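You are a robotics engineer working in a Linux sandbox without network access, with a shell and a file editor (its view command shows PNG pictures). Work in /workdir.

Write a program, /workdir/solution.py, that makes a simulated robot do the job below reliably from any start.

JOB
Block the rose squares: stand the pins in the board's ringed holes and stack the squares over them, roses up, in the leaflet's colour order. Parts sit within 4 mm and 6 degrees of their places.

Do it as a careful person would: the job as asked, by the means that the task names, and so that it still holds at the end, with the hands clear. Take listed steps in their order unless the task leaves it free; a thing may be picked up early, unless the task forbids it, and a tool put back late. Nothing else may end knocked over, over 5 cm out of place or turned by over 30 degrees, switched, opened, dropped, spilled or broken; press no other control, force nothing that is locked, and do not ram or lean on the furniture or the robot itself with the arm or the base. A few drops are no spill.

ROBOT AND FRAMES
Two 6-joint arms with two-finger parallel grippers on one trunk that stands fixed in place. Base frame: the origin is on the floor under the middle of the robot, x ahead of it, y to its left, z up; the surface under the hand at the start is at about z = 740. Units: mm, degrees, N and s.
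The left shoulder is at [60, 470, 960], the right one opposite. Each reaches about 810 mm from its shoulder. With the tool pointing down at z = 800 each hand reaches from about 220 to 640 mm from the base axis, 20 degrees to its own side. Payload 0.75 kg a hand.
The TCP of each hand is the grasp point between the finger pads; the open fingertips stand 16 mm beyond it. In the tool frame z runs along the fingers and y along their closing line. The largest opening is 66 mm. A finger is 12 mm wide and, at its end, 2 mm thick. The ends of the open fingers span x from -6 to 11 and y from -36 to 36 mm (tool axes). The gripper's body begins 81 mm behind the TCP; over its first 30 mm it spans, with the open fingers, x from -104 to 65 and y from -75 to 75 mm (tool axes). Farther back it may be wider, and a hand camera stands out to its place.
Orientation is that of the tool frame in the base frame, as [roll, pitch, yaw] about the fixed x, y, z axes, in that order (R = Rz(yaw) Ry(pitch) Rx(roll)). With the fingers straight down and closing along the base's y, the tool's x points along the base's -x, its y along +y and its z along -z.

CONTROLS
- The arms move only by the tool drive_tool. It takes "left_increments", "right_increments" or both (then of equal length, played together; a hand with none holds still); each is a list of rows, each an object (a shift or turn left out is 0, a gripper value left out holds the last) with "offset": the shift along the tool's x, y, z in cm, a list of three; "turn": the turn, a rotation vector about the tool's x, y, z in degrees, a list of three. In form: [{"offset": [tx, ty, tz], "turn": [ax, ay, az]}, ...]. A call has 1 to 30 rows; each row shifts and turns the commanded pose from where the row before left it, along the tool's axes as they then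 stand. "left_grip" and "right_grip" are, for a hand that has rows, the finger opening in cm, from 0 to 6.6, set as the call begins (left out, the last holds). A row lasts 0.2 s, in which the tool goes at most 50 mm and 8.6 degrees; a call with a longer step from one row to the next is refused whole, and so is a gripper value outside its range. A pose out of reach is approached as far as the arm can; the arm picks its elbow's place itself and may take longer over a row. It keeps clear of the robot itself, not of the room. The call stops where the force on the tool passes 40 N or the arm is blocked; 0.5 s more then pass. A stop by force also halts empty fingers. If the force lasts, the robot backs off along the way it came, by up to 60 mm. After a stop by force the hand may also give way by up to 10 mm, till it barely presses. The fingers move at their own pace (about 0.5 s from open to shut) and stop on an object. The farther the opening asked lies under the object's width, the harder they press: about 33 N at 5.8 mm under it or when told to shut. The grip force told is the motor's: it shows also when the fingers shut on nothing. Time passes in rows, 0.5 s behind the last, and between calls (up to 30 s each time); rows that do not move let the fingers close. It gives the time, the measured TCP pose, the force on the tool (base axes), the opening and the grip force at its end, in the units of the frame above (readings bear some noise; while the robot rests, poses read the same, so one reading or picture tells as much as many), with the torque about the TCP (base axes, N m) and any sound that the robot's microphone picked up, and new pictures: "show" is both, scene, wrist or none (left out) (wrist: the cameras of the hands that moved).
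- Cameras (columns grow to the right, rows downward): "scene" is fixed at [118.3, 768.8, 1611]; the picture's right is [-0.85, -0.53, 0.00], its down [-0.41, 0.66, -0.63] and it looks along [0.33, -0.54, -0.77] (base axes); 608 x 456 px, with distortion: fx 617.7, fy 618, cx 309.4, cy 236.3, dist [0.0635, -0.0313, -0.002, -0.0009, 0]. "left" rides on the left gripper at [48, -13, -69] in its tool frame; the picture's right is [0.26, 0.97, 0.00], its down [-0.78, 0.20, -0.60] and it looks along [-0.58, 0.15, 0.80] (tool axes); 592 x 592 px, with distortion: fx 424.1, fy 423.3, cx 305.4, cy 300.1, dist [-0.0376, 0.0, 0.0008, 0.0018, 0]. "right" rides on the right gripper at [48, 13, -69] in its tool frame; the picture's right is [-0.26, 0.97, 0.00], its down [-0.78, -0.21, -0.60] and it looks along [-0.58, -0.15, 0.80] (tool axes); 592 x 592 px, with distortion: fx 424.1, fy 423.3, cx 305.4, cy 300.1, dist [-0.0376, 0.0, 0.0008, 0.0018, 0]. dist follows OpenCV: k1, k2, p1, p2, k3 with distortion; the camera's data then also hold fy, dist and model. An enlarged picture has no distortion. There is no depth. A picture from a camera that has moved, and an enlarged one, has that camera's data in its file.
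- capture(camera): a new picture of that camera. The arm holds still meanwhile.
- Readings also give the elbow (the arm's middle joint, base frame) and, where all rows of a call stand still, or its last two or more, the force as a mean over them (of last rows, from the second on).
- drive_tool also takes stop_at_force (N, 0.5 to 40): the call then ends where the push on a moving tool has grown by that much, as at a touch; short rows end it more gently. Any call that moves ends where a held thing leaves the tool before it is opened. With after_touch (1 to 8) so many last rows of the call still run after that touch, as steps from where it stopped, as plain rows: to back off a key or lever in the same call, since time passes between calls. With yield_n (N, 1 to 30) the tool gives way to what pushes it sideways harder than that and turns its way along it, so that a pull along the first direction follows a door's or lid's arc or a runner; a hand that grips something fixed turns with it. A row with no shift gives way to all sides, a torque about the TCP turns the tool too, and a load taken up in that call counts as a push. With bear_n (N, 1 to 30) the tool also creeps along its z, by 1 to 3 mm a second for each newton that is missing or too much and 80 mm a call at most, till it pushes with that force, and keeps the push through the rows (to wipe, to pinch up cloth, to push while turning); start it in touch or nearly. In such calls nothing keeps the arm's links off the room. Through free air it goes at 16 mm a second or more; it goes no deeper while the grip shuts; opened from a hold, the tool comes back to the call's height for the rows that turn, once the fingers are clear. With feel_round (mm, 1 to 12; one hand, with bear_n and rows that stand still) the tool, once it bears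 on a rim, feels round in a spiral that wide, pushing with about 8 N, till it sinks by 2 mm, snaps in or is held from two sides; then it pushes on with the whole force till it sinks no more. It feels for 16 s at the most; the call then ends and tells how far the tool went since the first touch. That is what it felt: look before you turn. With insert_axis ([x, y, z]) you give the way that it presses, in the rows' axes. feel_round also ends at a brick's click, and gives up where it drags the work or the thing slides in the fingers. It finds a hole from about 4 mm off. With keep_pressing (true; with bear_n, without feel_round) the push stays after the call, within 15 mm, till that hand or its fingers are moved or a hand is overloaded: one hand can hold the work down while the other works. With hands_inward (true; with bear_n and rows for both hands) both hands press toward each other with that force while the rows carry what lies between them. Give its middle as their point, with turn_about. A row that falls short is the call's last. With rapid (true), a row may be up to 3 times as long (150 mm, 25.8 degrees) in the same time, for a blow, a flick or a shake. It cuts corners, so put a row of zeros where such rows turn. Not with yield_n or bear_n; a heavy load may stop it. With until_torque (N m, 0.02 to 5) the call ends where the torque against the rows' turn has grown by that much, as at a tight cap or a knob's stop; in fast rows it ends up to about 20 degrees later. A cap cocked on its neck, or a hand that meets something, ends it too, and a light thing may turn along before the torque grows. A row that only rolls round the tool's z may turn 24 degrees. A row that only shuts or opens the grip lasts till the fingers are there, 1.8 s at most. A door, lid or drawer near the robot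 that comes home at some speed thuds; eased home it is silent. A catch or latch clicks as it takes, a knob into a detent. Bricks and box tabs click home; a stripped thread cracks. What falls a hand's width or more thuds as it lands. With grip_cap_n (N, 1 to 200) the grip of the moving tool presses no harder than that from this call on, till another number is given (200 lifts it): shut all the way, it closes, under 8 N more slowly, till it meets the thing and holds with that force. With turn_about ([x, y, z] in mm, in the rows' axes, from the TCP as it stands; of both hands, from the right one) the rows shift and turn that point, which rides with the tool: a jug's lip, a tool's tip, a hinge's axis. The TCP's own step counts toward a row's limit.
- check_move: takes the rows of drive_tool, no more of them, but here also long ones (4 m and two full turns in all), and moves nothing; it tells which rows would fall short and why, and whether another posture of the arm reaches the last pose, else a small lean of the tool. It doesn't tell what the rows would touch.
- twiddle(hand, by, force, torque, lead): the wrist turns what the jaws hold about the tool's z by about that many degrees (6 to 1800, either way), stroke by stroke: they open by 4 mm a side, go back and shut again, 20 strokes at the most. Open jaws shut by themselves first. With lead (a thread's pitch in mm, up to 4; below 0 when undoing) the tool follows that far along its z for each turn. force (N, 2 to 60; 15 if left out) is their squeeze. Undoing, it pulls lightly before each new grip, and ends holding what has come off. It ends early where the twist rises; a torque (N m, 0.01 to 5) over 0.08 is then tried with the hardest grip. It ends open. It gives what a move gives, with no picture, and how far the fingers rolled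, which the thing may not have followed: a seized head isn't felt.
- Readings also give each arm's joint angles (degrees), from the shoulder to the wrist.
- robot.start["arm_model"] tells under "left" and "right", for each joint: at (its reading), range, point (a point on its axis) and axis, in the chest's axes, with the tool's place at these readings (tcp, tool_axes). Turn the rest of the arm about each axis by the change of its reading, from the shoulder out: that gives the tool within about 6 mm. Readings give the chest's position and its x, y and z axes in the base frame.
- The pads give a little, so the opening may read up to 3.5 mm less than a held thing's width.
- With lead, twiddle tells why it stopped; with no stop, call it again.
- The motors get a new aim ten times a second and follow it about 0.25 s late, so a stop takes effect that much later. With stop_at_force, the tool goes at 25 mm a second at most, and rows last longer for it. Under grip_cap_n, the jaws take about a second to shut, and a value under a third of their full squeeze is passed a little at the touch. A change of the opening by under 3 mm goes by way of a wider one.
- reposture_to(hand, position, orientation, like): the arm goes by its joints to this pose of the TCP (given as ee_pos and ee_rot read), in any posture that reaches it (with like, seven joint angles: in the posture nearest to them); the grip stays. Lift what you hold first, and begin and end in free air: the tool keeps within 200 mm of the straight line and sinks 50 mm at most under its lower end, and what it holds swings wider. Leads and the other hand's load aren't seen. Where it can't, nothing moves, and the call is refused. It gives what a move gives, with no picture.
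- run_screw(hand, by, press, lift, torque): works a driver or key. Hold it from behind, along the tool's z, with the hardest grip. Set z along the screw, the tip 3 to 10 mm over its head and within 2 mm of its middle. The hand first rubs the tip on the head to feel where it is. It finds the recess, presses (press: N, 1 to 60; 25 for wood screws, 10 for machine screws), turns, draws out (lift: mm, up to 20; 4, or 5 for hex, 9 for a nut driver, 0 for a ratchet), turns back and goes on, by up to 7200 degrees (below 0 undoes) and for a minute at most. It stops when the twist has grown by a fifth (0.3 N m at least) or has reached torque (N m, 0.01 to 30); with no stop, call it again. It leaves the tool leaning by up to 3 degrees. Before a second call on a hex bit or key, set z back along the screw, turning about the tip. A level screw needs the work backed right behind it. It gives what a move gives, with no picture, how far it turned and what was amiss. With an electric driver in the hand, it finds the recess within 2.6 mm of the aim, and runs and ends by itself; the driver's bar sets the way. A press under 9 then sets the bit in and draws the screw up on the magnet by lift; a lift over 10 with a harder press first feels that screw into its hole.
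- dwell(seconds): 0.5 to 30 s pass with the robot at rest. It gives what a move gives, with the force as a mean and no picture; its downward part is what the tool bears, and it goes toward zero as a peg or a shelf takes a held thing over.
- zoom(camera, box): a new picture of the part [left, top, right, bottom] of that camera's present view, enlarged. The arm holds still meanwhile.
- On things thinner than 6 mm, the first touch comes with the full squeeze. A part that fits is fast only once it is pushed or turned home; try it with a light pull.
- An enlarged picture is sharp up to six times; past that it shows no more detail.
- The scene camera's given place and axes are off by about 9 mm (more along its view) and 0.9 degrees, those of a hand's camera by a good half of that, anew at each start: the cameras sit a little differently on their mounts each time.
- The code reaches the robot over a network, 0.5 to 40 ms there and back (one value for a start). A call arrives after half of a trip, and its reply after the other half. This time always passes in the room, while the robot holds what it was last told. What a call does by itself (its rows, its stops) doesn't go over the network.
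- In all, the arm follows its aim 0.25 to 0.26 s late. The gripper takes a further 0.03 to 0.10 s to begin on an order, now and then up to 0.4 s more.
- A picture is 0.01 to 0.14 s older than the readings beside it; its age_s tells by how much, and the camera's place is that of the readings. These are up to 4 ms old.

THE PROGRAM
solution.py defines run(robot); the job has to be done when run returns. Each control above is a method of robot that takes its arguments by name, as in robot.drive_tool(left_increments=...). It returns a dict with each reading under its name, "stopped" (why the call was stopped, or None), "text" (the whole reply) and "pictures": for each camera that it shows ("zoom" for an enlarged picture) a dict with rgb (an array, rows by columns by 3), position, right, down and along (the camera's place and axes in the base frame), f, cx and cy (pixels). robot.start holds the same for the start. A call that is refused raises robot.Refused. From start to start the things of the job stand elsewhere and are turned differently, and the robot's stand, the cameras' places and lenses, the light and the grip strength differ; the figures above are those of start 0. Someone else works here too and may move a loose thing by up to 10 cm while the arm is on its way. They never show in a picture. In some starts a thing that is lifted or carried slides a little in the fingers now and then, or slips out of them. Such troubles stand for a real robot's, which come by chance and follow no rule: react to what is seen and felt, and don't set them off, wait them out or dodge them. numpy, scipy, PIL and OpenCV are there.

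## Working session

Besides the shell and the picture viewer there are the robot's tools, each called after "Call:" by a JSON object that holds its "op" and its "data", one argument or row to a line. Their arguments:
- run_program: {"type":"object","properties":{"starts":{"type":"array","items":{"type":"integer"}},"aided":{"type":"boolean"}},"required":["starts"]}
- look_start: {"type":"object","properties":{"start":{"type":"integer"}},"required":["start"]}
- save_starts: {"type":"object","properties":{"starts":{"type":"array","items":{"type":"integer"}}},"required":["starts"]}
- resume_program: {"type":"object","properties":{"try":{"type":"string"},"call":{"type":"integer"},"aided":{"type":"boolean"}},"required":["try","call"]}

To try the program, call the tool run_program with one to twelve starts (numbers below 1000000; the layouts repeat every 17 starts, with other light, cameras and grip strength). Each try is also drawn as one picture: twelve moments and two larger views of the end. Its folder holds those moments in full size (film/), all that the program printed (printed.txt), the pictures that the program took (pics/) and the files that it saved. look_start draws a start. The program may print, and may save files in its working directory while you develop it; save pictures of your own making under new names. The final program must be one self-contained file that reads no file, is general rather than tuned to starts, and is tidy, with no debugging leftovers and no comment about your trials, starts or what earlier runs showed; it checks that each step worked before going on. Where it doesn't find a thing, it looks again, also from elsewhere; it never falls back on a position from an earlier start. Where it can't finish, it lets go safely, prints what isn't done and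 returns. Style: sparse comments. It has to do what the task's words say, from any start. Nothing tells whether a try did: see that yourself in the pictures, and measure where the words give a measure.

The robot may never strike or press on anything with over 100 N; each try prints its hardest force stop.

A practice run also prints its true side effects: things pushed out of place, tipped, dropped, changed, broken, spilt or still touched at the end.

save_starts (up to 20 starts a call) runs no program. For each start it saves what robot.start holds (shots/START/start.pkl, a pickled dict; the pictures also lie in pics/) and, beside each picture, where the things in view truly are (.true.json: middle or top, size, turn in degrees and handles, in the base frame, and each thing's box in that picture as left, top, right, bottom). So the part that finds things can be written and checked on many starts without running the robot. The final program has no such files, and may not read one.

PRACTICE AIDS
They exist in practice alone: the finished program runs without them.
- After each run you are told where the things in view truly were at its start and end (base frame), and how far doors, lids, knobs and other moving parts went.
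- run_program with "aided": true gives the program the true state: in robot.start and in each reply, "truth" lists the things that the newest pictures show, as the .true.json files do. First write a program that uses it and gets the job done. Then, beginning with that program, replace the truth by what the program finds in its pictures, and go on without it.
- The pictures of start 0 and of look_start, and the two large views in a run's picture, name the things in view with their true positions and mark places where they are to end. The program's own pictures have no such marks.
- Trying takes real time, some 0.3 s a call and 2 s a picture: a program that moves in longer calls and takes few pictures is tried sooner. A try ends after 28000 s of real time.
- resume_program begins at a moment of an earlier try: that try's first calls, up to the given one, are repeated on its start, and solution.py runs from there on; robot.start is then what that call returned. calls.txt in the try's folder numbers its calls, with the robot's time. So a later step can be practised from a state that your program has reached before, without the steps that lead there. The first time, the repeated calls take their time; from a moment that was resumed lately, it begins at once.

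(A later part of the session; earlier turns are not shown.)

```bash
cd /workdir && cat src/f_arm.py src/g_job.py
```

```text
# ---------------------------------------------------------------- the arms

LINKS = np.array([[0, 0, 0], [60, 0, 300], [0, 0, 200], [0, 0, 99.7], [0, 0, 104.7], [0, 0, 95.0]])
SIX = [0, 1, 3, 4, 5, 6]
TCP = np.zeros(3)
OPEN = 66.0
CRUISE = PIN_TOP + 65
TIP_CORNERS = np.array([[8.6, -OPEN / 2, 16], [8.6, OPEN / 2, 16]])
# Degrees by which a joint's command leads it: per millimetre of the hand's lever, and against its friction.
SAG = np.array([0, 0.00273, 0.00135, 0.0025, 0.0025, 0])
DRAG, DRAG_BY_LEVER = np.array([0.14, 0.485, 0.32, 0.1, 0.15, 0.12]), np.array([0, 0.0014, 0, 0, 0, 0])


class Arm:
    """One arm. Poses are true ones: the readings corrected by the calibrated joint offsets."""

    def __init__(self, robot, side):
        self.robot, self.side, self.lens = robot, side, View(robot.start["pictures"][side])
        self.white = white_of(self.lens.rgb)
        model = robot.start["arm_model"][side]
        self.shoulder = np.add(robot.start["chest position"], model["point"][1])
        spin = [0, 0, np.sign(model["axis"][0][2])]
        self.axes = np.array([spin, [0, 1, 0], [0, 1, 0], spin, [0, 1, 0], spin])
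        self.limits = np.array(model["range"])[SIX] + [[6, -6], [6, -1.5], [6, -6], [6, -6], [6, -6], [6, -6]]
        self.offsets, self.shift, self.trim = np.zeros(6), np.zeros(3), np.zeros((2, 6))
        self.take(robot.start)
        self.mount = self.told_mount = inverse(self.tool) @ self.lens.pose
        self.command, self.unreached, self.shut = None, [], False

    def chain(self, q):
        R, p, axes, points = np.eye(3), self.shoulder, [], []
        for axis, link, angle in zip(self.axes, LINKS, q):
            axes.append(R @ axis)
            points.append(p)
            R = R @ turn(axis * angle)
            p = p + R @ link
        return pose(R, p), np.array(axes), np.array(points)

    def forward(self, q):
        return self.chain(q)[0]

    def wrist(self, T):
        return T[:3, 3] - LINKS[4:, 2].sum() * T[:3, 2] - self.shoulder

    def posture(self, T):
        """Joint angles for a pose, with the elbow up and the forearm rolled least; None if out of reach."""
        upper, fore = norm(LINKS[1]), LINKS[2, 2] + LINKS[3, 2]
        wrist = self.wrist(T)
        span, sign = norm(wrist), self.axes[0, 2]
        if not 170 < span < upper + fore - 7:
            return None
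        crook = np.degrees(np.arctan2(LINKS[1, 0], LINKS[1, 2]))
        rise = np.degrees(np.arccos((upper ** 2 + span ** 2 - fore ** 2) / (2 * upper * span)))
        bend = 180 - np.degrees(np.arccos((upper ** 2 + fore ** 2 - span ** 2) / (2 * upper * fore)))
        slope = lean_of(wrist) - rise
        frame = turn([0, 0, bearing(wrist)]) @ turn([0, slope + bend, 0])
        z = frame.T @ T[:3, 2]
        roll = wrap(bearing(z), 180) if norm(z[:2]) > 1e-6 else 0.0
        frame = frame @ turn([0, 0, roll])
        z = frame.T @ T[:3, 2]
        pitch = bearing([z[2], z[0]])
        twist = bearing((frame @ turn([0, pitch, 0])).T @ T[:3, 0])
        q = np.array([sign * bearing(wrist), slope - crook, bend + crook, sign * roll, pitch, sign * twist])
        return q if np.all((q - self.offsets > self.limits[:, 0]) & (q - self.offsets < self.limits[:, 1])) else None

    def strain(self, T, flex=1):
        """How awkward a pose is: near full stretch, with the forearm rolled far, or the wrist not bent one way."""
        q = self.posture(T)
        if q is None:
            return np.inf
        roll, pitch = abs(q[3]), flex * (q[4] - self.offsets[4])
        if pitch < 10 and roll > 3:
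            return np.inf
        stretch = max(0, (norm(self.wrist(T)) - 570) / 6, q[1] - self.offsets[1] - self.limits[1, 1] + 4)
        return stretch + roll / 15 + max(0, 15 - pitch) / 5 + abs(q[5]) / 60 + 20 * self.missed(T)

    def missed(self, T):
        return sum(norm(T[:3, 3] - U[:3, 3]) < 30 and norm(turn_of(inverse(U) @ T)) < 12 for U in self.unreached)

    def radial(self, point):
        return bearing(point - self.shoulder)

    def solve(self, T, q, about=TCP, loose=False):
        """Joint angles near q that bring a point of the tool, and its axes, to those of T.

        If loose, the turn about the vertical gives way where it would cost a roll of the forearm.
        """
        q, goal, roll = np.array(q, float), carry(T, about), q[3]
        weights = np.array([3, 3, 0.2 if loose else 3])
        for _ in range(30):
            F, axes, points = self.chain(q)
            point = carry(F, about)
            J = np.vstack([np.radians(np.cross(axes, point - points).T), (weights * axes).T, 0.15 * np.eye(6)[3]])
            error = np.r_[goal - point, weights * turn_of(T[:3, :3] @ F[:3, :3].T), 0.15 * (roll - q[3])]
            step = np.linalg.solve(J.T @ J + 0.02 * np.eye(6), J.T @ error)
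            q += step / max(1, abs(step).max() / 12)
            if abs(step).max() < 0.003:
                break
        return q

    def take(self, reply):
        R = Rotation.from_euler("xyz", reply[self.side + "_ee_rot"], degrees=True).as_matrix()
        angles = np.array(reply[self.side + "_joint angles"])[SIX]
        self.q_read = self.solve(pose(R, reply[self.side + "_ee_pos"] + self.shift), angles)
        self.width, self.stopped, self.at_rest = reply[self.side + "_gripper_width"], reply["stopped"], False

    @property
    def q(self):
        return self.q_read + self.offsets

    @property
    def tool(self):
        return self.forward(self.q)

    @property
    def loaded(self):
        return self.shut and self.width > 0.6

    def look(self):
        """A picture taken at rest."""
        if not self.at_rest:
            self.take(self.robot.dwell(seconds=0.5))
            self.at_rest = True
        view = View(self.robot.capture(camera=self.side)["pictures"][self.side], self.white)
        view.pose, view.q_read = self.tool @ self.mount, self.q_read
        for side in (-1, 1):
            view.cover(carry(self.tool, (FINGER_SHELL + [0, self.width / 2, 0]) * [1, side, 1])[FINGER_SHELL[:, 2] > -62])
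        return view

    def aim(self, q, way=0):
        """The command that holds a posture, or brings the joints to it moving the given way."""
        T, axes, points = self.chain(q)
        lever = -np.einsum("ij,ij->i", np.cross(carry(T, [0, 0, -110]) - points, UP), axes)
        return q - self.offsets - SAG * lever + self.trim[0] + way * (DRAG + DRAG_BY_LEVER * abs(lever) + self.trim[1])

    def swing(self, q):
        """Go by the joints, through free air. This also makes the commanded pose known."""
        if q is None:
            raise Trouble(f"a place is out of the {self.side} arm's reach")
        aim = self.aim(q, np.sign(q - self.q) * (abs(q - self.q) > 0.3))
        T = shifted(self.forward(aim), -self.shift)
        angles = Rotation.from_matrix(T[:3, :3]).as_euler("xyz", degrees=True)
        try:
            self.take(self.robot.reposture_to(hand=self.side, position=T[:3, 3].tolist(), orientation=angles.tolist(),
                                              like=np.insert(aim, 2, 0).tolist()))
        except self.robot.Refused:
            self.unreached.append(self.forward(q))
            raise Trouble(f"the {self.side} arm found no way") from None
        self.command = self.aim(self.q) if self.stopped else aim

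    def drive(self, aims, grip=None, **options):
        """Play a list of commanded joint angles; tells whether they ran to the end."""
        rows, T = [], self.forward(self.command)
        for aim in aims:
            begin, end = T, self.forward(aim)
            step = inverse(begin) @ end
            parts = int(max(norm(step[:3, 3]) / 48, norm(turn_of(step)) / 8.2)) + 1
            for i in range(parts):
                step = inverse(T) @ blend(begin, end, (i + 1) / parts)
                rows.append({"offset": (step[:3, 3] / 10).tolist(), "turn": turn_of(step).tolist()})
                T = T @ step
        if grip is not None:
            options[self.side + "_grip"], self.shut = grip / 10, grip == 0
        for first in range(0, len(rows), 30):
            self.take(self.robot.drive_tool(**{self.side + "_increments": rows[first:first + 30]}, **options))
            if self.stopped:
                self.command = self.aim(self.q)
                return False
        self.command = aims[-1]
        return True

    def move(self, T, step=25.0, about=TCP, loose=False, free=True, **options):
        """Go in a straight line, leading each joint by its friction; in free air, learn the leads."""
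        q = last = first = self.q
        begin, end = self.tool, self.forward(self.solve(T, q, about, loose))
        count = int(max(norm(end[:3, 3] - begin[:3, 3]) / step, norm(turn_of(inverse(begin) @ end)) / 6)) + 1
        aims, way = [], np.zeros(6)
        for i in range(count):
            q = self.solve(blend(begin, end, (i + 1) / count), q, about)
            moving = abs(q - last) > 0.03
            way, last = np.where(moving, np.sign(q - last), way), np.where(moving, q, last)
            aims += [self.aim(first, way)] * (i == 0) + [self.aim(q, way)]
        done = self.drive(aims + [aims[-1], self.aim(q)], **options)
        if done and free:
            error = np.clip(self.q - q, -0.5, 0.5) * (abs(self.q - first) > 0.1) * abs(way)
            self.trim = np.clip(self.trim - 0.1 * np.array([error, error * way]), [[-1.5], [-0.3]], [[1.5], [1]])
        return done

    def settle(self, T, within, about=TCP, **how):
        """Move to a pose and correct the miss."""
        miss = 0
        for slack in (0, 0, 0, 0, 0.3, 0.6, 1, 2, 3, 4):
            self.move(T, about=about, **how)
            error = carry(self.tool, about) - carry(T, about)
            twist = 0 if how.get("loose") else norm(turn_of(inverse(T) @ self.tool))
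            last, miss = miss, max(norm(error[:2]), abs(error[2]) / 1.5, twist)
            if miss < within + slack:
                return
            if min(last, miss) > 7:
                break
        self.unreached.append(T)
        raise Trouble(f"the {self.side} hand did not get to its place")

    def rise(self, by, **how):
        return self.move(shifted(self.tool, by * UP), loose=True, **how)

    def withdraw(self):
        if self.tool[2, 3] < CRUISE - 25:
            self.rise(CRUISE - self.tool[2, 3])

    def travel(self, q):
        """Go to a posture over the tops of the pins."""
        self.withdraw()
        self.swing(q)

    def grip(self, opening, **options):
        self.drive([self.aim(self.q)] * 4, grip=opening, **options)

    def vantage(self, target, distance, swerve, tilt=0):
        """A posture from which the camera sees a point, a little above the fingers in its picture."""
        sight = self.mount @ [0, -0.26 * distance, 0.966 * distance, 1]
        for lean in range(int(tilt), 65, 3):
            R = hand_axes(self.radial(target) + swerve, lean)
            T = pose(R, target - R @ sight[:3])
            T[2, 3] = max(T[2, 3], PIN_TOP + 45)
            row = self.lens.project(carry(inverse(T @ self.mount), target))[1]
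            if self.posture(T) is not None and norm(self.wrist(T)) < 585 and row > 100 and not self.missed(T):
                return self.posture(T)
        return None

    def align(self, seen, known):
        """Move this arm's frame so that a thing seen at one pose lies at the other."""
        angle = wrap(yaw_of(known) - yaw_of(seen))
        shift = known[:3, 3] - self.shoulder - turn([0, 0, angle]) @ (seen[:3, 3] - self.shoulder)
        self.offsets[0] += angle * self.axes[0, 2]
        self.shoulder, self.shift = self.shoulder + shift, self.shift + shift

    def forget(self):
        self.offsets, self.mount = np.zeros(6), self.told_mount

    def calibrate(self, sightings, board, tips=None):
        """Fit the joint offsets, the camera's mount and the board's pose to its holes and to the fingertips."""
        spread = np.r_[0.3, 1, 1, 3, 3, 3, 6, 6, 6, 0.6, 0.6, 0.6, 50, 50, 2, 10]
        board = flat_pose(*board[:2, 3], TABLE, yaw_of(board))

        def unpack(x):
            return x[:6], self.told_mount @ nudge(x[6:12]), shifted(board, x[12:15]) @ flat_pose(0, 0, 0, x[15])

        def misses(T, points, pixels):
            local, lens = carry(T, points), self.lens
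            return ((lens.project(local) - pixels) * local[:, 2:] / lens.K[0, 0]).ravel()

        def misfit(x):
            offsets, mount, place = unpack(x)
            parts = [0.3 * x / spread]
            for view, points, pixels in sightings:
                T = inverse(self.forward(view.q_read + offsets) @ mount) @ place
                parts.append(misses(T, points, pixels) * 3 / len(points) ** 0.5)
            if tips is not None:
                parts.append(1.5 * misses(inverse(mount), TIP_CORNERS, tips))
            return np.concatenate(parts)

        fit = least_squares(misfit, np.zeros(16), x_scale=spread, max_nfev=30)
        self.offsets, self.mount, board = unpack(fit.x)
        return board, norm(fit.fun[16:]) / 3 / len(sightings) ** 0.5


# ---------------------------------------------------------------- the workplace

ON_TABLE, ANYHOW = (10, 10, 2, 0.5, 0.5, 10), (10, 10, 15, 12, 12, 10)
# A stand is the camera's distance, and the hand's swerve and tilt.
STANDS = {"left": [(330, 0, 0), (260, -40, 0), (260, 40, 0), (220, 0, 30), (200, 0, 5), (220, 35, 20), (220, -35, 20)],
          "right": [(380, 0, 0), (330, -30, 0), (330, 30, 0), (300, 0, 35), (420, 0, 20)]}
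LOOKOUTS = np.array([[400, 220], [620, 150], [400, 480], [620, 480], [400, -10], [400, -220], [620, -170]], float)


class Bench:
    """The arms and what is known of the things on the table, in the left arm's frame."""

    def __init__(self, robot):
        self.left, self.right = Arm(robot, "left"), Arm(robot, "right")
        scene = robot.start["pictures"]["scene"]
        self.scene = View(scene, white_of(scene["rgb"]))
        self.board, self.holder, self.squares = make_board(), make_holder(), leaflet_order()
        self.stocked, self.standing, self.stacked = list(SLOTS), [], []

    def pin_tops(self):
        return [carry(block.pose, hole + STANDING * UP)
                for block, holes in ((self.holder, self.stocked), (self.board, self.standing)) for hole in holes]

    def neighbours(self, thing):
        return [square for square in self.squares if square is not thing and square not in self.stacked]

    def park(self, arm):
        point = arm.shoulder + [260, 0, 70]
        q = arm.posture(hand_at(point, arm.radial(point), 0, TCP))
        if abs(q - arm.q).max() > 6 or arm.command is None:
            arm.travel(q)

    def clear_hands(self):
        for arm in (self.right, self.left):
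            self.park(arm)

    def make_way(self, arm):
        self.park(self.right if arm is self.left else self.left)

    def view_from(self, arm, q):
        self.make_way(arm)
        arm.travel(q)
        if arm.width < OPEN - 5:
            arm.grip(OPEN)
        return arm.look()

    def views_of(self, point, stands, arm=None):
        """Pictures of a point from some distances and sides, by this arm if it gets there."""
        arms = sorted((each for each in (self.left, self.right) if not each.loaded),
                      key=lambda each: (each is not arm, norm(point - each.shoulder) - 120 * (each is self.left)))
        for stand in stands:
            for each in arms:
                q = each.vantage(point, *stand)
                if q is not None:
                    view = self.view_from(each, q)
                    view.field = point, (0.8 * stand[0], 0.8 * stand[0])
                    yield view
                    break

    def sweep(self, near, stands=((430, 0), (340, 25), (340, -25))):
        """Pictures of the whole table, beginning near a point."""
        for stand, (x, y) in itertools.product(stands, sorted(LOOKOUTS, key=lambda at: norm(at - near[:2]))):
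            yield from self.views_of(np.array([x, y, TABLE]), [stand], self.left if y > 0 else self.right)

    def calibrate(self, arm, board):
        sightings, views = [], []
        for stand in STANDS[arm.side]:
            q = arm.vantage(carry(board, DECK * UP), *stand)
            if q is None:
                continue
            views.append(self.view_from(arm, q))
            found = self.bare_board(views[-1], board)
            if found:
                sightings.append((views[-1], *found[1:]))
                board, _ = arm.calibrate(sightings, found[0])
        if len(sightings) >= 3:
            board, error = arm.calibrate(sightings, board, fingertips(views))
            if error < 1.5:
                return board
        arm.forget()
        raise Trouble("the board did not show clearly")

    def bare_board(self, view, guess):
        found = track_board(view, guess)
        if found and rings_seen(view, found[0]) >= 3:
            return found
        return find_bare_board(view, self.board, guess) or find_bare_board(
            view, self.board, self.board.spot(view, guess[:3, 3], (260, 260))[1])

    def prepare(self):
        """Calibrate both arms on the board and find everything else."""
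        self.clear_hands()
        self.scene.field = (500, 100), (300, 500)
        for view in itertools.chain([self.scene] * (self.board.pose is None), self.sweep(LOOKOUTS[1])):
            score, self.board.pose = self.board.spot(view, *view.field)
            if score > 0.45:
                break
        board = self.board.pose = self.calibrate(self.left, self.board.pose)
        seen = self.calibrate(self.right, board)
        self.find_board()
        if norm((self.board.pose - board)[:2, 3]) > 6:
            raise Trouble("the board was moved")
        self.right.align(seen, board)
        missing = [self.holder] + self.squares
        for view in self.sweep(LOOKOUTS[5]):
            missing = [thing for thing in missing if not self.notice(view, thing)]
            if not missing:
                break
        else:
            raise Trouble(f"the {missing[0].name} was not found")
        prints = [carry(thing.pose, corners(*thing.half)) for thing in [self.board, self.holder] + self.squares]
        self.ground = cv2.convexHull(np.vstack(prints)[:, :2].astype(np.float32))

    def notice(self, view, thing, astray=False):
        """Note a thing's pose if a picture shows it flat on the table or, if astray, lying anyhow."""
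        T = None
        if astray:
            T = thing.fit(view, itertools.chain([thing.pose], thing.glimpses(view)), ANYHOW, (10, 6, 3, 2), 0.55)
        if T is None or is_flat(T) or T[2, 3] < TABLE - 12:
            score, guess = thing.spot(view, *view.field)
            T = thing.fit(view, [guess], ON_TABLE, (8, 4, 2), 0.55) if score > 0.2 else None
            T = None if T is None else levelled(T)
        face = 0 if T is None else thing.face(view, T)
        if not face:
            return False
        turned = 0 if thing.pose is None else yaw_of(thing.pose) - yaw_of(T)
        thing.pose, thing.upset = T @ flat_pose(0, 0, 0, thing.period * round(turned / thing.period)), face < 0
        if astray and not thing.lies_well() and thing.height() < 8:
            ray = T[:3, 3] - view.eye
            thing.pose = shifted(thing.pose, -thing.height() * ray / ray[2])
        return True

    def find(self, thing, arm=None):
        """Look closely where a thing was; failing that, search the table. Gives the picture that shows it."""
        astray, size = thing in self.squares, 330 if thing is self.board else 210
        clues = (view for view in self.sweep(thing.pose[:3, 3]) if self.notice(view, thing, astray))
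        for _ in itertools.chain([None], clues):
            for stand in (size, 0), (size + 70, 30), (size + 70, -30), (size, 0):
                point = carry(thing.pose, thing.thickness * UP)
                for view in self.views_of(point, [stand], arm):
                    if self.notice(view, thing, astray) and norm((thing.pose[:3, 3] - point)[:2]) < 60:
                        return view
        raise Trouble(f"the {thing.name} was not found")

    def back(self):
        """The x beyond which the leaflet may lean."""
        return carry(self.board.pose, corners(*self.board.half))[:, 0].max() + 15

    def gap(self, points, others=()):
        """The room between points and the pins and blocks; given other things, also those and the leaflet."""
        return min(clearance(points, self.pin_tops(), [self.board, self.holder, *others]),
                   (self.back() + 0.3 * (points[:, 2] - TABLE) - points[:, 0]).min() if others else np.inf)

    def places(self, arm, thing, free, reserved=None):
        """Places on the table for a thing, near the left arm if may be, with the squares that lie in the way."""
        others, found = self.neighbours(thing), []
        grid = np.mgrid[200:self.board.pose[0, 3] + 60:10, -400:600:10].reshape(2, -1).T
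        grid = grid[[cv2.pointPolygonTest(self.ground, point.tolist(), True) > thing.half[0] - 8 for point in grid]]
        own, left = (norm(grid - each.shoulder[:2], 1) for each in (arm, self.left))
        effort = (np.maximum(own - 600, 0) / 10 + np.maximum(left - 580, 0) / 8 + np.maximum(400 - left, 0) / 12
                  + norm(grid - thing.pose[:2, 3], 1) / 150 + 20 * (grid[:, 0] > self.board.pose[0, 3]))
        for yaw in range(0, 90, 15):
            gap = np.min([block.gaps(thing.half, grid, yaw) for block in (self.board, self.holder, reserved) if block], 0)
            gaps = np.array([other.gaps(thing.half, grid, yaw) for other in others]).reshape(len(others), len(grid))
            blocked = gaps < 9
            gap = np.minimum(gap, np.where(blocked, 20, gaps).min(0, initial=20))
            cost = effort + (20 - gap) / 3 + 12 * blocked.sum(0)
            fit = (gap > 9) & (own > 280) & (own < 720) & (blocked.sum(0) == 0 if free else left < 700)
            found += [(cost[i], flat_pose(*grid[i], TABLE, yaw), list(itertools.compress(others, blocked[:, i])))
                      for i in np.nonzero(fit)[0]]
        return sorted(found, key=lambda option: option[0])

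    def find_board(self):
        self.follow_board(self.find(self.board))

    def follow_board(self, view):
        found = trim_board(view, self.board.pose)
        if found is not None:
            self.board.pose = found
        return found is not None
```

```bash
cd /workdir && cat src/h_pins.py src/j_run.py
```

```text
# ---------------------------------------------------------------- the pins

PIN_PAD, LOW_PAD = np.array([2.5, 0, 8.0]), np.array([-2.0, 0, 13.5])
PIN_OPENING, LOW_OPENING = 20.0, 14.0
SWERVES = (0, -10, 10, -20, 20, -30, 30, -45, 45)
TRIES = np.array([[0, 0, 0], [0, 0, 0], [1, 0, 0], [-1, 0, 0], [0, 1, 0], [0, -1, 0]])


def length_in_view(tilt):
    """How far a pin may stand out of the fingers for the camera to see its tip."""
    return min(73, 41 / np.sin(np.radians(tilt)))


class PinSetter:
    """Stands the pins with the left hand. The held pin runs from pad to tip, both in the tool's frame."""

    def __init__(self, bench):
        self.bench, self.arm, self.shell = bench, bench.left, hand_shell("left", PIN_OPENING)
        self.pad = self.tip = self.slot = self.heading = None
        self.dropped, self.mishaps = [], 0

    @property
    def tilt(self):
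        return bearing((self.tip - self.pad)[[2, 0]])

    def hold(self, pad, tilt, length):
        self.pad, self.tip = pad, pad + length * turn([0, tilt, 0])[:, 2]

    def best_hand(self, point, tilt, pins):
        """The easiest pose of the hand at a point among upright pins: its cost, and the pose."""
        best = (np.inf, None)
        for swerve in SWERVES:
            T = hand_at(point, self.arm.radial(point) + swerve, tilt, PIN_PAD)
            strain = max(self.arm.strain(T), self.arm.strain(shifted(T, 85 * UP)))
            if strain < best[0]:
                gap = clearance(carry(T, self.shell), pins, [self.bench.board, self.bench.holder])
                best = first([best, (strain + max(0, 9 - gap, 17 - 3 * gap), T)])
        return best

    def hand_over(self, hole, tilt, length):
        point = carry(self.bench.board.pose, hole) + (length - HOLE_DEPTH) * UP
        return self.best_hand(point, tilt, self.bench.pin_tops())

    def plan(self, hole):
        """Choose a pin, the hand's tilt, how far above the pin's foot to hold it, and the hand's pose."""
        tops, options = self.bench.pin_tops(), [(np.inf,)]
        nearest = sorted(range(len(self.bench.stocked)), key=lambda i: norm(tops[i] - self.arm.shoulder))[:3]
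        for tilt in range(20, 62, 4):
            length = length_in_view(tilt)
            cost = self.hand_over(hole, tilt, length)[0] + tilt / 12
            for rank, i in enumerate(nearest if cost < first(options)[0] else []):
                more, T = self.best_hand(tops[i] - (PIN_LENGTH - length) * UP, tilt, tops[:i] + tops[i + 1:])
                options.append((cost + more + rank, i, tilt, length, T))
        if first(options)[0] == np.inf:
            raise Trouble("a pin or its hole is out of reach")
        return first(options)[1:]

    def pick(self, hole):
        arm, bench = self.arm, self.bench
        bench.find(bench.holder, arm)
        i, tilt, length, T = self.plan(hole)
        block, self.slot = bench.holder, bench.stocked[i]
        foot = carry(block.pose, self.slot - HOLE_DEPTH * UP)
        top, above = foot + PIN_LENGTH * UP, (PIN_LENGTH - length) * UP
        arm.move(shifted(T, above + 45 * UP), step=40)
        arm.settle(shifted(T, above + 22 * UP), 2.0, grip=PIN_OPENING)
        found = find_pin([arm.look()], top, foot + HOLE_DEPTH * UP, (9, 9))
        if found is None:
            arm.unreached.append(T)
            raise Trouble("a pin was not seen in its block")
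        # A pin drawn askew jams and lifts the block: take it as it leans, and stand it upright first.
        lean = np.degrees(np.cross(UP, found - top) @ T[:3, 1] / PIN_LENGTH)
        leaning = pivoted(T, foot, lean * T[:3, 1])
        arm.move(shifted(T, found - top + above + 6 * UP), step=12)
        arm.settle(leaning, 1.5, PIN_PAD, step=8)
        arm.grip(0)
        if arm.width < 2:
            raise Trouble("the fingers missed a pin")
        length = carry(arm.tool, PIN_PAD)[2] - foot[2]
        upright = arm.tool @ inverse(leaning) @ T
        arm.move(upright, step=3, free=False)
        arm.move(shifted(upright, 28 * UP), step=5, free=False)
        view = arm.look()
        stayed, lifted = (block.match(view, shifted(block.pose, z * UP)) for z in (0, 24))
        if lifted > max(stayed, 0.3):
            arm.move(upright, step=5, free=False)
            raise Trouble("a pin jammed in its block")
        bench.stocked.pop(i)
        self.hold(PIN_PAD, tilt, length)
        arm.rise(75)

    def check_hold(self):
        if self.arm.width < 2:
            raise Trouble("a pin slipped out of the fingers")

    def over(self, hole, height, aside=0):
        """The hand's pose with the held pin upright and its tip at a height over a hole."""
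        return hand_at(carry(self.bench.board.pose, hole + aside) + height * UP, self.heading, self.tilt, self.tip)

    def measure(self, hole):
        """Find the hole and the pin's tip, the tip against two backgrounds."""
        arm, bench, views, tilt = self.arm, self.bench, [], self.tilt
        for height in (48, 32):
            arm.settle(self.over(hole, height), 2.5, self.tip, loose=True)
            self.check_hold()
            views.append(arm.look())
            bench.follow_board(views[-1])
        views[0].pose, length = views[1].pose, norm(self.tip - self.pad)
        for swung in (0, -16, 16, -32, 32):
            tip = self.pad + length * turn([0, tilt + swung, 0])[:, 2]
            found = find_pin(views, carry(arm.tool, tip), carry(arm.tool, self.pad), (3, 12))
            if found is not None:
                self.tip = carry(inverse(arm.tool), found)
                break
        if found is None or abs(self.tilt - tilt) > 12:
            raise Trouble("a pin has turned in the fingers")

    def insert(self, hole):
        arm, bench = self.arm, self.bench
        self.check_hold()
        _, hand = self.hand_over(hole, self.tilt, norm(self.tip - self.pad))
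        if hand is None:
            raise Trouble("a hole is out of reach")
        self.heading = heading_of(hand)
        if self.mishaps or self.pad is LOW_PAD:
            arm.travel(arm.posture(shifted(hand, 140 * UP)))
        arm.move(self.over(hole, STANDING + 15), step=35, about=self.tip, loose=True)
        for aside in 1.3 * TRIES:
            self.measure(hole)
            arm.settle(self.over(hole, 5), 1.5, self.tip, loose=True)
            view = arm.look()
            bench.follow_board(view)
            if is_ringed(hole) and not rings_seen(view, bench.board.pose, hole[None]):
                raise Trouble("the ringed hole is not where it was")
            arm.settle(self.over(hole, 4, aside), 1.0, self.tip, loose=True)
            self.check_hold()
            for goal in (7, 13, 19):
                arm.move(self.over(hole, -goal, aside * (goal < 10)), 3, self.tip, loose=True, free=False)
                depth = (carry(bench.board.pose, hole) - carry(arm.tool, self.tip))[2]
                if depth < goal - 4.5:
                    break
            if depth > 11:
                arm.grip(PIN_OPENING)
                arm.move(self.over(hole, 16), 12, self.tip, loose=True)
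                if not self.stands(bench.board, hole, arm.look()):
                    raise Trouble("a pin does not stand in its hole")
                return
            # The tip has met the board, which tells how far the pin stands out.
            self.hold(self.pad, self.tilt, norm(self.tip - self.pad) - depth)
            arm.move(self.over(hole, 12), 6, self.tip, loose=True)
        raise Trouble("a pin did not go into its hole")

    def stands(self, block, hole, view=None):
        """Whether a pin stands in a hole, by this picture or else by two from other sides."""
        mouth = carry(block.pose, hole)
        others = self.bench.views_of(mouth + 25 * UP, [(190, 25), (190, -25)], self.arm)
        return any(find_pin([view], mouth + STANDING * UP, mouth, (6, 6)) is not None
                   for view in itertools.chain([view] if view else [], others))

    def seek(self, hole, near):
        """Search for a dropped pin, by pictures from three sides: its middle and its axis."""
        bench = self.bench
        mouths = carry(bench.board.pose, hole), carry(bench.holder.pose, self.slot)
        for point in [near, (mouths[0] + mouths[1]) / 2, *mouths, *(near + 130 * circle(6))]:
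            for _ in range(3):
                point = np.r_[point[:2], TABLE + 15]
                views = list(bench.views_of(point, [(260, 45), (260, 0, 25), (260, -45)], self.arm))
                for view, top in itertools.product(views, bench.pin_tops()):
                    view.cover(top + np.vstack([3 * circle(6), 3 * circle(6) - STANDING * UP]))
                found = list(loose_pins(views, point, [bench.board, bench.holder]))
                found += [rooted_pin(views, mouth) for mouth in mouths if len(views) > 2]
                cost, pin = first([(0, None)] + [(-score, pin) for score, pin in found if pin[0, 0] < bench.back() - 15])
                if -cost < 0.35:
                    break
                if norm((pin[0] - point)[:2]) < 40:
                    if -cost > 0.5 and len(views) > 1:
                        return pin
                    break
                point = pin[0]
        raise Trouble("a dropped pin was not found")

    def gathering(self, pin, hole):
        """The best way to take a loose pin, so that it can be stood if may be: cost, tilt, length and the hand's pose."""
        options, shell = [(np.inf,)], hand_shell("left", LOW_OPENING)
        for tilt, length in (40, 63), (52, 52), (58, 48), (64, 45), (58, 38), (75, 42), (75, 20), (90, 42), (90, 14):
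            cost = min(self.hand_over(hole, tilt, length)[0], 30) + tilt / 12
            for axis, swerve, skew in itertools.product((pin[1], -pin[1]), (0, 180), (0, -12, 12)):
                heading = bearing(axis) + swerve
                lean = tilt + bearing([-axis[2], axis @ turn([0, 0, heading])[:, 0]])
                T = hand_at(pin[0] + (PIN_LENGTH / 2 - length) * axis, heading + skew, lean, LOW_PAD)
                strain = max(self.arm.strain(T), self.arm.strain(shifted(T, 110 * UP)))
                if strain < np.inf and -45 < lean < 65:
                    points = carry(T, shell[shell[:, 2] < 5])
                    gap = min(self.bench.gap(points, self.bench.squares), points[:, 2].min() - TABLE)
                    if gap > 0:
                        options.append((cost + strain + abs(skew) / 4 + 2 * max(0, 5 - gap), tilt, length, T))
        return first(options)

    def gather(self, hole):
        """Take up a dropped pin, unless it has fallen into a hole or is better left till the block is empty."""
        arm, bench = self.arm, self.bench
        pin = self.seek(hole, self.dropped[-1])
        self.dropped[-1] = pin[0]
        for block, mouth, filled in (bench.board, hole, bench.standing), (bench.holder, self.slot, bench.stocked):
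            if abs(pin[1, 2]) > 0.98 and self.stands(block, mouth):
                filled.append(mouth)
                self.dropped.pop()
                return
        cost, *way = self.gathering(pin, hole)
        if cost > 30 and bench.stocked and bench.gap(pin[:1]) < 20 and bench.board.gaps(np.zeros(2), pin[:1, :2], 0) > 25:
            return
        if not way:
            raise Trouble("there is no way to take up a dropped pin")
        tilt, length, T = way
        arm.travel(arm.posture(shifted(T, 110 * UP)))
        arm.settle(shifted(T, 70 * UP), 2.0, grip=LOW_OPENING)
        arm.settle(shifted(T, 7 * UP), 1.5, LOW_PAD, step=10)
        arm.move(shifted(T, -2 * UP), 2, LOW_PAD, free=False)
        arm.grip(0)
        if arm.width < 2:
            arm.unreached.append(T)
            raise Trouble("the fingers missed a pin")
        self.dropped.pop()
        self.hold(LOW_PAD, tilt, length)
        arm.move(shifted(T, 20 * UP), 4, LOW_PAD, free=False)
        arm.rise(150)

    def lay_aside(self):
        """Lay the held pin on a free place, as level as the hand can."""
        arm, options = self.arm, [(np.inf, None)]
        points = np.vstack([self.shell, self.tip])
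        for (cost, place, _), swerve in itertools.product(self.bench.places(arm, make_place((45, 45), arm.tool), True)[:60:4], SWERVES):
            T = hand_at(place[:3, 3], arm.radial(place[:3, 3]) + swerve, max(self.tilt - 90, -20), (self.pad + self.tip) / 2)
            T = shifted(T, (TABLE + 5 - carry(T, points)[:, 2].min()) * UP)
            if self.bench.gap(carry(T, points), self.bench.squares) > 5:
                options.append((cost + max(arm.strain(T), arm.strain(shifted(T, 130 * UP))), T))
        T = first(options)[1]
        if T is not None:
            arm.rise(40)
            arm.swing(arm.posture(shifted(T, 130 * UP)))
            arm.move(T, step=12)
            arm.grip(PIN_OPENING)

    def stand(self, hole):
        bench, count = self.bench, len(self.bench.standing)
        if self.tip is None and self.dropped:
            self.gather(hole)
        if len(bench.standing) == count:
            if self.tip is None:
                self.pick(hole)
            self.insert(hole)
            bench.standing.append(hole)
        self.tip, self.mishaps = None, 0

    def recover(self):
        arm = self.arm
        if self.tip is None and arm.shut:
            arm.grip(PIN_OPENING)
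        arm.withdraw()
        self.mishaps += self.tip is not None
        if self.tip is not None and arm.loaded and self.mishaps > 1:
            self.lay_aside()
        if self.tip is not None and not arm.loaded:
            self.dropped.append(arm.tool[:3, 3])
            self.tip, self.mishaps = None, 0
        self.bench.find_board()




# ---------------------------------------------------------------- the job

def persist(step, recover, tries=7):
    for attempt in range(tries):
        try:
            if attempt:
                recover()
            return step()
        except Trouble as trouble:
            reason = trouble
    raise reason


def run(robot):
    bench = Bench(robot)
    setter, stacker = PinSetter(bench), Stacker(bench)
    try:
        persist(bench.prepare, bench.clear_hands, 4)
        for holes in RINGS.values():
            for hole in sorted(holes, key=lambda hole: -norm(carry(bench.board.pose, hole) - bench.left.shoulder)):
                persist(lambda: setter.stand(hole), setter.recover)
        for square in bench.squares:
            persist(lambda: stacker.stack(square), stacker.recover)
        print("Done: the pins stand in the ringed holes and the squares are stacked over them.")
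    except (Trouble, robot.Refused) as reason:
        left = [square.name for square in bench.squares if square not in bench.stacked]
        print(f"Not done, as {reason}: {len(RINGED) - len(bench.standing)} pins to stand; to stack: {', '.join(left)}.")
    for step in (stacker.let_go, bench.clear_hands):
        with contextlib.suppress(Trouble, robot.Refused):
            step()
```

```bash
cd /workdir && cat src/i_squares.py
```

```text
# ---------------------------------------------------------------- the squares

ROSE_PAD = np.array([2.5, 0, 11.5])
ROSE_GRIP = 10.5
TAKE_OPENING, LEAVE_OPENING = 56.0, 46.0
IN_HAND = (4, 3, 2, 4, 4, 6)
PIVOTS = (0, -6, 6, -12, 12, -19, 19, -27, 27)
QUARTERS = np.arange(0, 360, 90)
DIP = 6.0
PINCH_SLOPE = 38.0


def awkward(square, tilt):
    """The more the hand tilts, the less of a held square's outline its camera sees."""
    return abs(tilt - 23) / 10 + max(0, tilt + square.half[0] - 80) / 1.5


class Stacker:
    """Threads the squares with the left hand; either hand brings them near. held is their pose in the tool's frame."""

    def __init__(self, bench):
        self.bench = bench
        self.shell = hand_shell("left", LEAVE_OPENING)
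        self.open_shells = {side: hand_shell(side, TAKE_OPENING) for side in ("left", "right")}
        self.load = self.held = self.taken = self.fallen = None
        self.in_sight = False

    def rest(self, square):
        """How high over the board a square is to lie."""
        return ROSE_TOP * [other for other in self.bench.squares if other.size == square.size].index(square)

    def seat(self, square):
        return self.bench.board.pose @ pose(p=RINGS[square.size].mean(0) + self.rest(square) * UP)

    def seated(self, square):
        error = inverse(self.seat(square)) @ square.pose
        return (not square.upset and norm(error[:2, 3]) < 5.5 and abs(error[2, 3] + 1) < 7
                and lean_of(error[:3, 2]) < 6 and abs(wrap(yaw_of(error), 90)) < 6)

    def placings(self, square):
        """Ways for the left hand to thread a square: cost, tilt and heading."""
        arm, rose, ways = self.bench.left, carry(self.seat(square), ROSE_GRIP * UP), []
        for tilt, swerve in itertools.product(range(10, 46, 5), range(-48, 49, 8)):
            heading = arm.radial(rose) + swerve
            T = hand_at(rose, heading, tilt, ROSE_PAD)
            strain = max(arm.strain(T), arm.strain(shifted(T, 80 * UP)))
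            if strain < np.inf:
                fall = max(0, -headroom(carry(T, self.shell), self.bench.pin_tops(), 4))
                if self.rest(square) + fall < STANDING - 14:
                    ways.append((strain + fall / 4 + awkward(square, tilt), tilt, heading))
        if not ways:
            raise Trouble("the pins are out of reach")
        return sorted(ways)

    def taking(self, arm, T, tilt, headings):
        """The easiest of some headings for the hand at the rose of a square lying at T: cost and pose."""
        bench, rose, best = self.bench, carry(T, ROSE_GRIP * UP), (np.inf, None)
        slant = turn_of(T @ inverse(levelled(T)))
        for heading in headings:
            if abs(wrap(heading - arm.radial(rose))) > 65:
                continue
            hand = pivoted(hand_at(rose, heading, tilt, ROSE_PAD), rose, slant)
            cost = max(arm.strain(hand), arm.strain(shifted(hand, 100 * UP)))
            if cost < best[0]:
                gap = bench.gap(carry(hand, self.open_shells[arm.side]))
                best = first([best, (cost + max(0, 10 - gap) if gap > 2 else np.inf, hand)])
        return best if best[0] < np.inf else (np.inf, None)

    def plan(self, T, ways):
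        """The best way to take a square from T straight to its pins: cost, the hand's pose there, and the way."""
        best = (np.inf, None, None)
        for way in ways:
            if way[0] < best[0]:
                heading = way[2] - yaw_of(self.bench.board.pose) + yaw_of(T)
                cost, hand = self.taking(self.bench.left, T, way[1], heading + QUARTERS)
                best = first([best, (cost + way[0], hand, way)])
        return best

    def passing(self, arm, square, goal):
        """The best way to move a square over the table: cost, and the hand's poses at both ends."""
        best, T = (np.inf, None, None), square.pose
        for tilt, swerve in itertools.product((25, 20, 30, 15, 35, 10, 40, 5, 45, 0), (0, -15, 15, -30, 30, -45, 45)):
            heading = arm.radial(goal[:3, 3]) + swerve
            cost, there = self.taking(arm, goal, tilt, [heading])
            cost += awkward(square, tilt)
            if cost < best[0]:
                more, here = self.taking(arm, T, tilt, heading - yaw_of(goal) + yaw_of(T) + QUARTERS)
                best = first([best, (cost + more, here, there)])
        return best

    def arms_near(self, square):
        return [arm for arm in (self.bench.left, self.bench.right) if norm((square.pose[:3, 3] - arm.shoulder)[:2]) < 760]

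    def relay_plan(self, square, free, reserved=None):
        """Which arm is to move a square, where to, and what lies in the way there; None if there is no way."""
        best, ways = (np.inf, None), self.placings(square)
        for arm in self.arms_near(square):
            for cost, goal, blockers in self.bench.places(arm, square, free, reserved)[:60:2]:
                cost += min(self.plan(goal, ways)[0] - ways[0][0], 20 if free else 60)
                if cost < best[0]:
                    more = self.passing(arm, square, goal)[0]
                    best = first([best, (cost + more, (arm, goal, blockers))])
                    if more == np.inf and not square.lies_well():
                        break
        return best[1]

    def bring_near(self, square):
        """Move a square, or first one that is in its way, to where the left hand can take it well."""
        way = self.relay_plan(square, False)
        if way and way[2]:
            square, reserved = way[2][0], make_place(square.half, way[1])
            way = self.relay_plan(square, True, reserved)
        if way is None:
            raise Trouble(f"there is no way to move the {square.name}")
        self.relay(square, *way[:2])

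    def is_free(self, arm, square, goal):
        others = [self.bench.holder] + self.bench.neighbours(square)
        for view in self.bench.views_of(goal[:3, 3], [(330, 0)], arm):
            for thing in others:
                self.bench.notice(view, thing)
        return min(thing.gaps(square.half, goal[None, :2, 3], yaw_of(goal))[0] for thing in others) > 5

    def relay(self, square, arm, goal):
        if not self.is_free(arm, square, goal):
            return
        self.bench.find(square, arm)
        _, here, there = self.passing(arm, square, goal)
        if square.upset:
            self.fallen = square
        elif here is not None:
            goal = there @ inverse(here) @ square.pose
            self.take(arm, square, here)
            self.convey(goal @ inverse(self.held))
            self.check_hold()
            self.lay_down(flat_pose(*goal[:2, 3], TABLE, yaw_of(goal)))

    def convey(self, end):
        """Carry the held square till the hand is above a pose; it keeps low as far as the way is clear."""
        arm, square = self.load
        points = np.vstack([self.open_shells[arm.side], carry(self.held, square.points)])
        way = [blend(arm.tool, shifted(end, (arm.tool - end)[2, 3] * UP), share) for share in np.linspace(0, 1, 25)]
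        clear = list(itertools.takewhile(lambda T: arm.strain(T) < np.inf and self.bench.gap(carry(T, points)) > 14, way))
        if len(clear) > 3:
            arm.move(clear[-1], step=35)
            self.check_grip()
        if len(clear) < len(way) or end[2, 3] > arm.tool[2, 3]:
            arm.rise(max(PIN_TOP + 18 - (arm.tool @ self.held)[2, 3], 1))
            self.check_grip()
            arm.move(shifted(end, max((arm.tool - end)[2, 3], 0) * UP), step=35)

    def lay_down(self, goal):
        (arm, square), middle = self.load, self.held[:3, 3]
        if arm.strain(goal @ inverse(self.held)) == np.inf:
            self.held = self.taken
        arm.settle(shifted(goal, 10 * UP) @ inverse(self.held), 2.0, middle)
        self.check_grip()
        arm.move(shifted(goal, -2 * UP) @ inverse(self.held), 4, middle, free=False)
        square.pose, self.load = goal, None
        arm.grip(TAKE_OPENING)
        arm.rise(30, step=10)

    def take(self, arm, square, hand):
        self.bench.make_way(arm)
        arm.travel(arm.posture(shifted(hand, 100 * UP)))
        arm.settle(shifted(hand, 35 * UP), 2.0, grip=TAKE_OPENING)
        flat = square.lies_well()
        found = square.fit(arm.look(), [square.pose], ON_TABLE if flat else (10, 10, 4, 3, 3, 10), (8, 4, 2))
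        if found is None:
            raise Trouble(f"the {square.name} is not where it was")
        hand, square.pose = found @ inverse(square.pose) @ hand, found
        arm.settle(shifted(hand, 6 * UP), 1.5, ROSE_PAD, step=12)
        arm.move(hand, 3, ROSE_PAD, free=False)
        arm.grip(0)
        if arm.width < 25:
            arm.unreached.append(hand)
            raise Trouble(f"the fingers missed the {square.name}")
        self.load, self.held, self.in_sight = (arm, square), inverse(arm.tool) @ square.pose, False
        self.taken = self.held
        self.check_hold()
        arm.move(shifted(arm.tool, 12 * UP), step=6)
        if flat:
            arm.rise(22)
        else:
            arm.move(shifted(arm.tool, max(PIN_TOP + 12 - TABLE - square.height(), 20) * UP), step=6, free=False)
        self.check_grip()

    def check_grip(self):
        arm, square = self.load
        if arm.width < 25:
            raise Trouble(f"the {square.name} slipped out of the fingers")

    def check_hold(self):
        """Measure how the square sits in the fingers, if enough of its outline shows."""
        self.check_grip()
        arm, square = self.load
        guesses = [arm.tool @ pivoted(self.held, ROSE_PAD, [0, angle, 0]) for angle in PIVOTS]
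        found = square.fit(arm.look(), guesses, IN_HAND, least=0.45 if self.in_sight else 0.65)
        if found is not None:
            self.held = inverse(arm.tool) @ found
        if found is None and self.in_sight or lean_of((inverse(self.taken) @ self.held)[:3, 2]) > 22:
            raise Trouble(f"the {square.name} has turned in the fingers")
        self.in_sight = found is not None

    def pinches(self, arm, square, T, rolls=(1, -1)):
        """Ways to pinch an edge of a square lying at T.

        Each has its cost, its roll, and the hand's poses: before the edge, with one finger under it,
        and where the shutting fingers raise that edge till the cloth lies along them.
        """
        shell, half, normal, options = hand_shell(arm.side, OPEN), square.half[0], T[:3, 2], []
        for out, roll in itertools.product(circle(4) @ T[:3, :3].T, rolls):
            middle = carry(T, 1.5 * UP)
            lift = turn(max(PINCH_SLOPE - 90 + lean_of(out), 0) * np.cross(out, normal))
            R = lift @ np.c_[np.cross(out, roll * normal), roll * normal, -out]
            under = pose(R, middle + (half - 14) * out - 10.5 * normal - R @ [2.5, -roll * OPEN / 2, 16])
            hands = [shifted(under, 24 * out), under, pose(R, middle + half * (2 * lift @ out - out) - R @ [2.5, 0, -2])]
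            way = hands + [shifted(hands[0], 110 * UP), shifted(hands[2], 160 * UP)]
            cost = min(max(arm.strain(hand, flex) for hand in way) for flex in (1, -1))
            if cost < np.inf and out[2] > -0.2:
                points = np.vstack([carry(hand, shell) for hand in hands[:2]])
                gap = min(self.bench.gap(points, self.bench.neighbours(square)), points[:, 2].min() - TABLE + 9)
                if gap > -1:
                    options.append((cost + max(0, 8 - gap) * 3 - 10 * out[2], roll, hands))
        return options

    def turn_over(self, square):
        """Take a square by an edge and lay it on a free place, rose up."""
        bench, options = self.bench, [(np.inf, None)]
        for arm in self.arms_near(square):
            picks = self.pinches(arm, square, square.pose)
            for more, goal, _ in self.bench.places(arm, square, True)[:90:6] if picks else []:
                lays = self.pinches(arm, square, shifted(goal, 12 * UP))
                for (cost, roll, hands), (last, other, ends) in itertools.product(picks, lays):
                    if (roll != other) == square.upset:
                        swerve = norm(hands[2][:3, 2] - ends[2][:3, 2])
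                        options.append((cost + more / 2 + last + 3 * swerve, (arm, roll, goal, ends[2])))
        if first(options)[1] is None:
            raise Trouble(f"there is no way to pick up the {square.name}")
        arm, roll, goal, end = first(options)[1]
        if not self.is_free(arm, square, goal):
            return
        bench.find(square, arm)
        options = self.pinches(arm, square, square.pose, [roll])
        if not options:
            return
        before, under, raised = first(options)[2]
        arm.travel(arm.posture(shifted(before, 110 * UP)))
        arm.settle(shifted(before, 10 * UP), 1.5, grip=OPEN)
        arm.settle(before, 1.0, step=4)
        arm.move(under, 4, free=False)
        arm.move(raised, 4, free=False)
        arm.grip(0)
        if not arm.loaded:
            arm.unreached.append(under)
            raise Trouble(f"the fingers missed the {square.name}")
        arm.move(shifted(raised, 160 * UP), 10, free=False)
        arm.swing(arm.posture(shifted(end, 160 * UP)))
        arm.move(shifted(end, -10 * UP), 15)
        square.pose = goal
        arm.grip(OPEN)
        arm.move(shifted(arm.tool, end[:3, 2] * [-45, -45, 0]), 8)

    def rescue(self, square):
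        way = None if square.upset or lean_of(square.pose[:3, 2]) > 40 else self.relay_plan(square, True)
        if way:
            self.relay(square, *way[:2])
        else:
            self.turn_over(square)

    def study(self, square, tilt, heading):
        """With the empty hand, in the posture that will thread the square: find the board and its pins' tops."""
        arm, bench, holes, views = self.bench.left, self.bench, RINGS[square.size], []
        middle = carry(bench.board.pose, holes.mean(0) + (STANDING + 55) * UP)
        for each in (heading - 40 * np.sign(wrap(heading - arm.radial(middle)) + 0.01), heading):
            q = arm.posture(hand_at(middle - 50 * turn([0, 0, each])[:, 0], each, tilt, ROSE_PAD))
            view = None if q is None else bench.view_from(arm, q)
            if view and bench.follow_board(view):
                view.pose = inverse(bench.board.pose) @ view.pose
                views.append(view)
        bare = 1 - self.rest(square) / STANDING
        tops = [find_pin(views, hole + STANDING * UP, hole, (4, 4), bare) if views else None for hole in holes]
        if sum(top is None for top in tops) > 1:
            raise Trouble("the pins are not where they were")
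        return np.array([hole + STANDING * UP if top is None else top for top, hole in zip(tops, holes)])

    def course(self, square, quarter, tops):
        """Tilted, the square meets two pins and then the other two, however they lean: its pose for each pair."""
        arm, board, middle = self.bench.left, self.bench.board.pose, RINGS[square.size].mean(0)
        eyelets, options = RINGS[square.size] - middle, []
        for slope in np.array([[1, 0, 0], [-1, 0, 0], [0, 1, 0], [0, -1, 0]]):
            tilt, stages, cost = pose(turn(np.degrees(DIP / eyelets.max()) * np.cross(UP, slope))), [], 0

            def placed(x):
                return flat_pose(*middle + [*x[:2], STANDING], x[2]) @ tilt

            def misses(x, pair):
                return ((carry(placed(x), eyelets) - tops) * np.where(pair, 1, 0.25)[:, None])[:, :2].ravel()

            for pair in (eyelets @ slope > 0, eyelets @ slope < 0):
                fit = least_squares(misses, np.zeros(3), args=(pair,))
                stages.append(placed(fit.x) @ flat_pose(0, 0, 0, quarter))
                cost = max(cost, abs(fit.fun).max())
            hand = board @ shifted(stages[1], -(DIP + 7) * UP) @ inverse(self.held)
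            cost += arm.strain(hand) / 6 - clearance(carry(hand, self.shell), self.bench.pin_tops(), []) / 8
            options.append((cost + abs(board[:3, :3] @ slope @ hand[:3, 1]), stages))
        return first(options)[1]

    def engage(self, T, count):
        """Lower the square from T, in the board's frame, till so many eyelets have passed their pins' tops."""
        (arm, square), board = self.load, self.bench.board.pose
        for aside in 2 * TRIES:
            arm.settle(board @ shifted(T, aside + 4.5 * UP) @ inverse(self.held), 1.0, self.held[:3, 3], step=12)
            arm.move(board @ shifted(T, aside - 7 * UP) @ inverse(self.held), 3, self.held[:3, 3], free=False)
            self.check_hold()
            heights = carry(inverse(board) @ arm.tool @ self.held, square.eyelets)[:, 2]
            if (heights < DECK + STANDING - 3).sum() >= count:
                return
        raise Trouble(f"the {square.name} did not go over its pins")

    def thread(self, square, heading, tops):
        arm, bench = self.bench.left, self.bench
        yaw = heading + yaw_of(arm.tool @ self.held) - heading_of(arm.tool)
        quarter = 90 * round((yaw - yaw_of(bench.board.pose)) / 90)

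        def over(height):
            return bench.board.pose @ flat_pose(*RINGS[square.size].mean(0) + height * UP, quarter) @ inverse(self.held)

        self.convey(over(STANDING + 24))
        self.check_hold()
        one, other = self.course(square, quarter, tops)
        self.engage(shifted(one, DIP * UP), 2)
        self.engage(shifted(other, -DIP * UP), 4)
        rest = self.rest(square)
        fall = max(1.5, -headroom(carry(over(rest), self.shell), bench.pin_tops(), 4))
        arm.move(over(STANDING - 14), 3, self.held[:3, 3], free=False)
        arm.move(over(min(rest + fall, STANDING - 14)), 5, self.held[:3, 3], free=False)
        square.pose, self.load = self.seat(square), None
        arm.grip(LEAVE_OPENING)
        arm.move(over(STANDING + 25), 10, self.held[:3, 3])

    def stack(self, square):
        arm, bench = self.bench.left, self.bench
        for _ in range(9):
            loose = self.fallen or square
            view = bench.find(loose)
            if loose is square and norm((square.pose - self.seat(square))[:2, 3]) < 20:
                bench.follow_board(view)
                if self.seated(square):
                    bench.stacked.append(square)
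                    self.fallen = None
                    return
            if not loose.lies_well():
                self.rescue(loose)
                continue
            self.fallen, ways = None, self.placings(square)
            cost, hand, way = self.plan(square.pose, ways)
            if cost > ways[0][0] + 8:
                self.bring_near(square)
            elif loose is square:
                tops = self.study(square, *way[1:])
                self.take(arm, square, hand)
                self.thread(square, way[2], tops)
        raise Trouble(f"the {square.name} did not get to its place")

    def let_go(self):
        """Lay a held square on a free place; note where one that has slipped out may be."""
        if self.load is None:
            return
        (arm, square), self.held = self.load, self.taken
        self.fallen = square
        if arm.width < 25:
            square.pose, self.load = flat_pose(*arm.tool[:2, 3], TABLE, 0), None
            return
        arm.move(shifted(arm.tool, max(PIN_TOP + 45 - arm.tool[2, 3], 0) * UP), step=6, free=False)
        goals = [(cost, goal @ flat_pose(0, 0, 0, quarter))
                 for cost, goal, _ in self.bench.places(arm, square, True)[:100] for quarter in QUARTERS]
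        goal = first([(cost + arm.strain(goal @ inverse(self.held)), goal) for cost, goal in goals])[1]
        arm.move(shifted(goal, (PIN_TOP + 35 - TABLE) * UP) @ inverse(self.held), step=35)
        self.lay_down(goal)

    def recover(self):
        self.let_go()
        for arm in (self.bench.left, self.bench.right):
            if arm.width < LEAVE_OPENING - 5:
                arm.grip(LEAVE_OPENING)
            arm.withdraw()
        self.bench.find_board()
```

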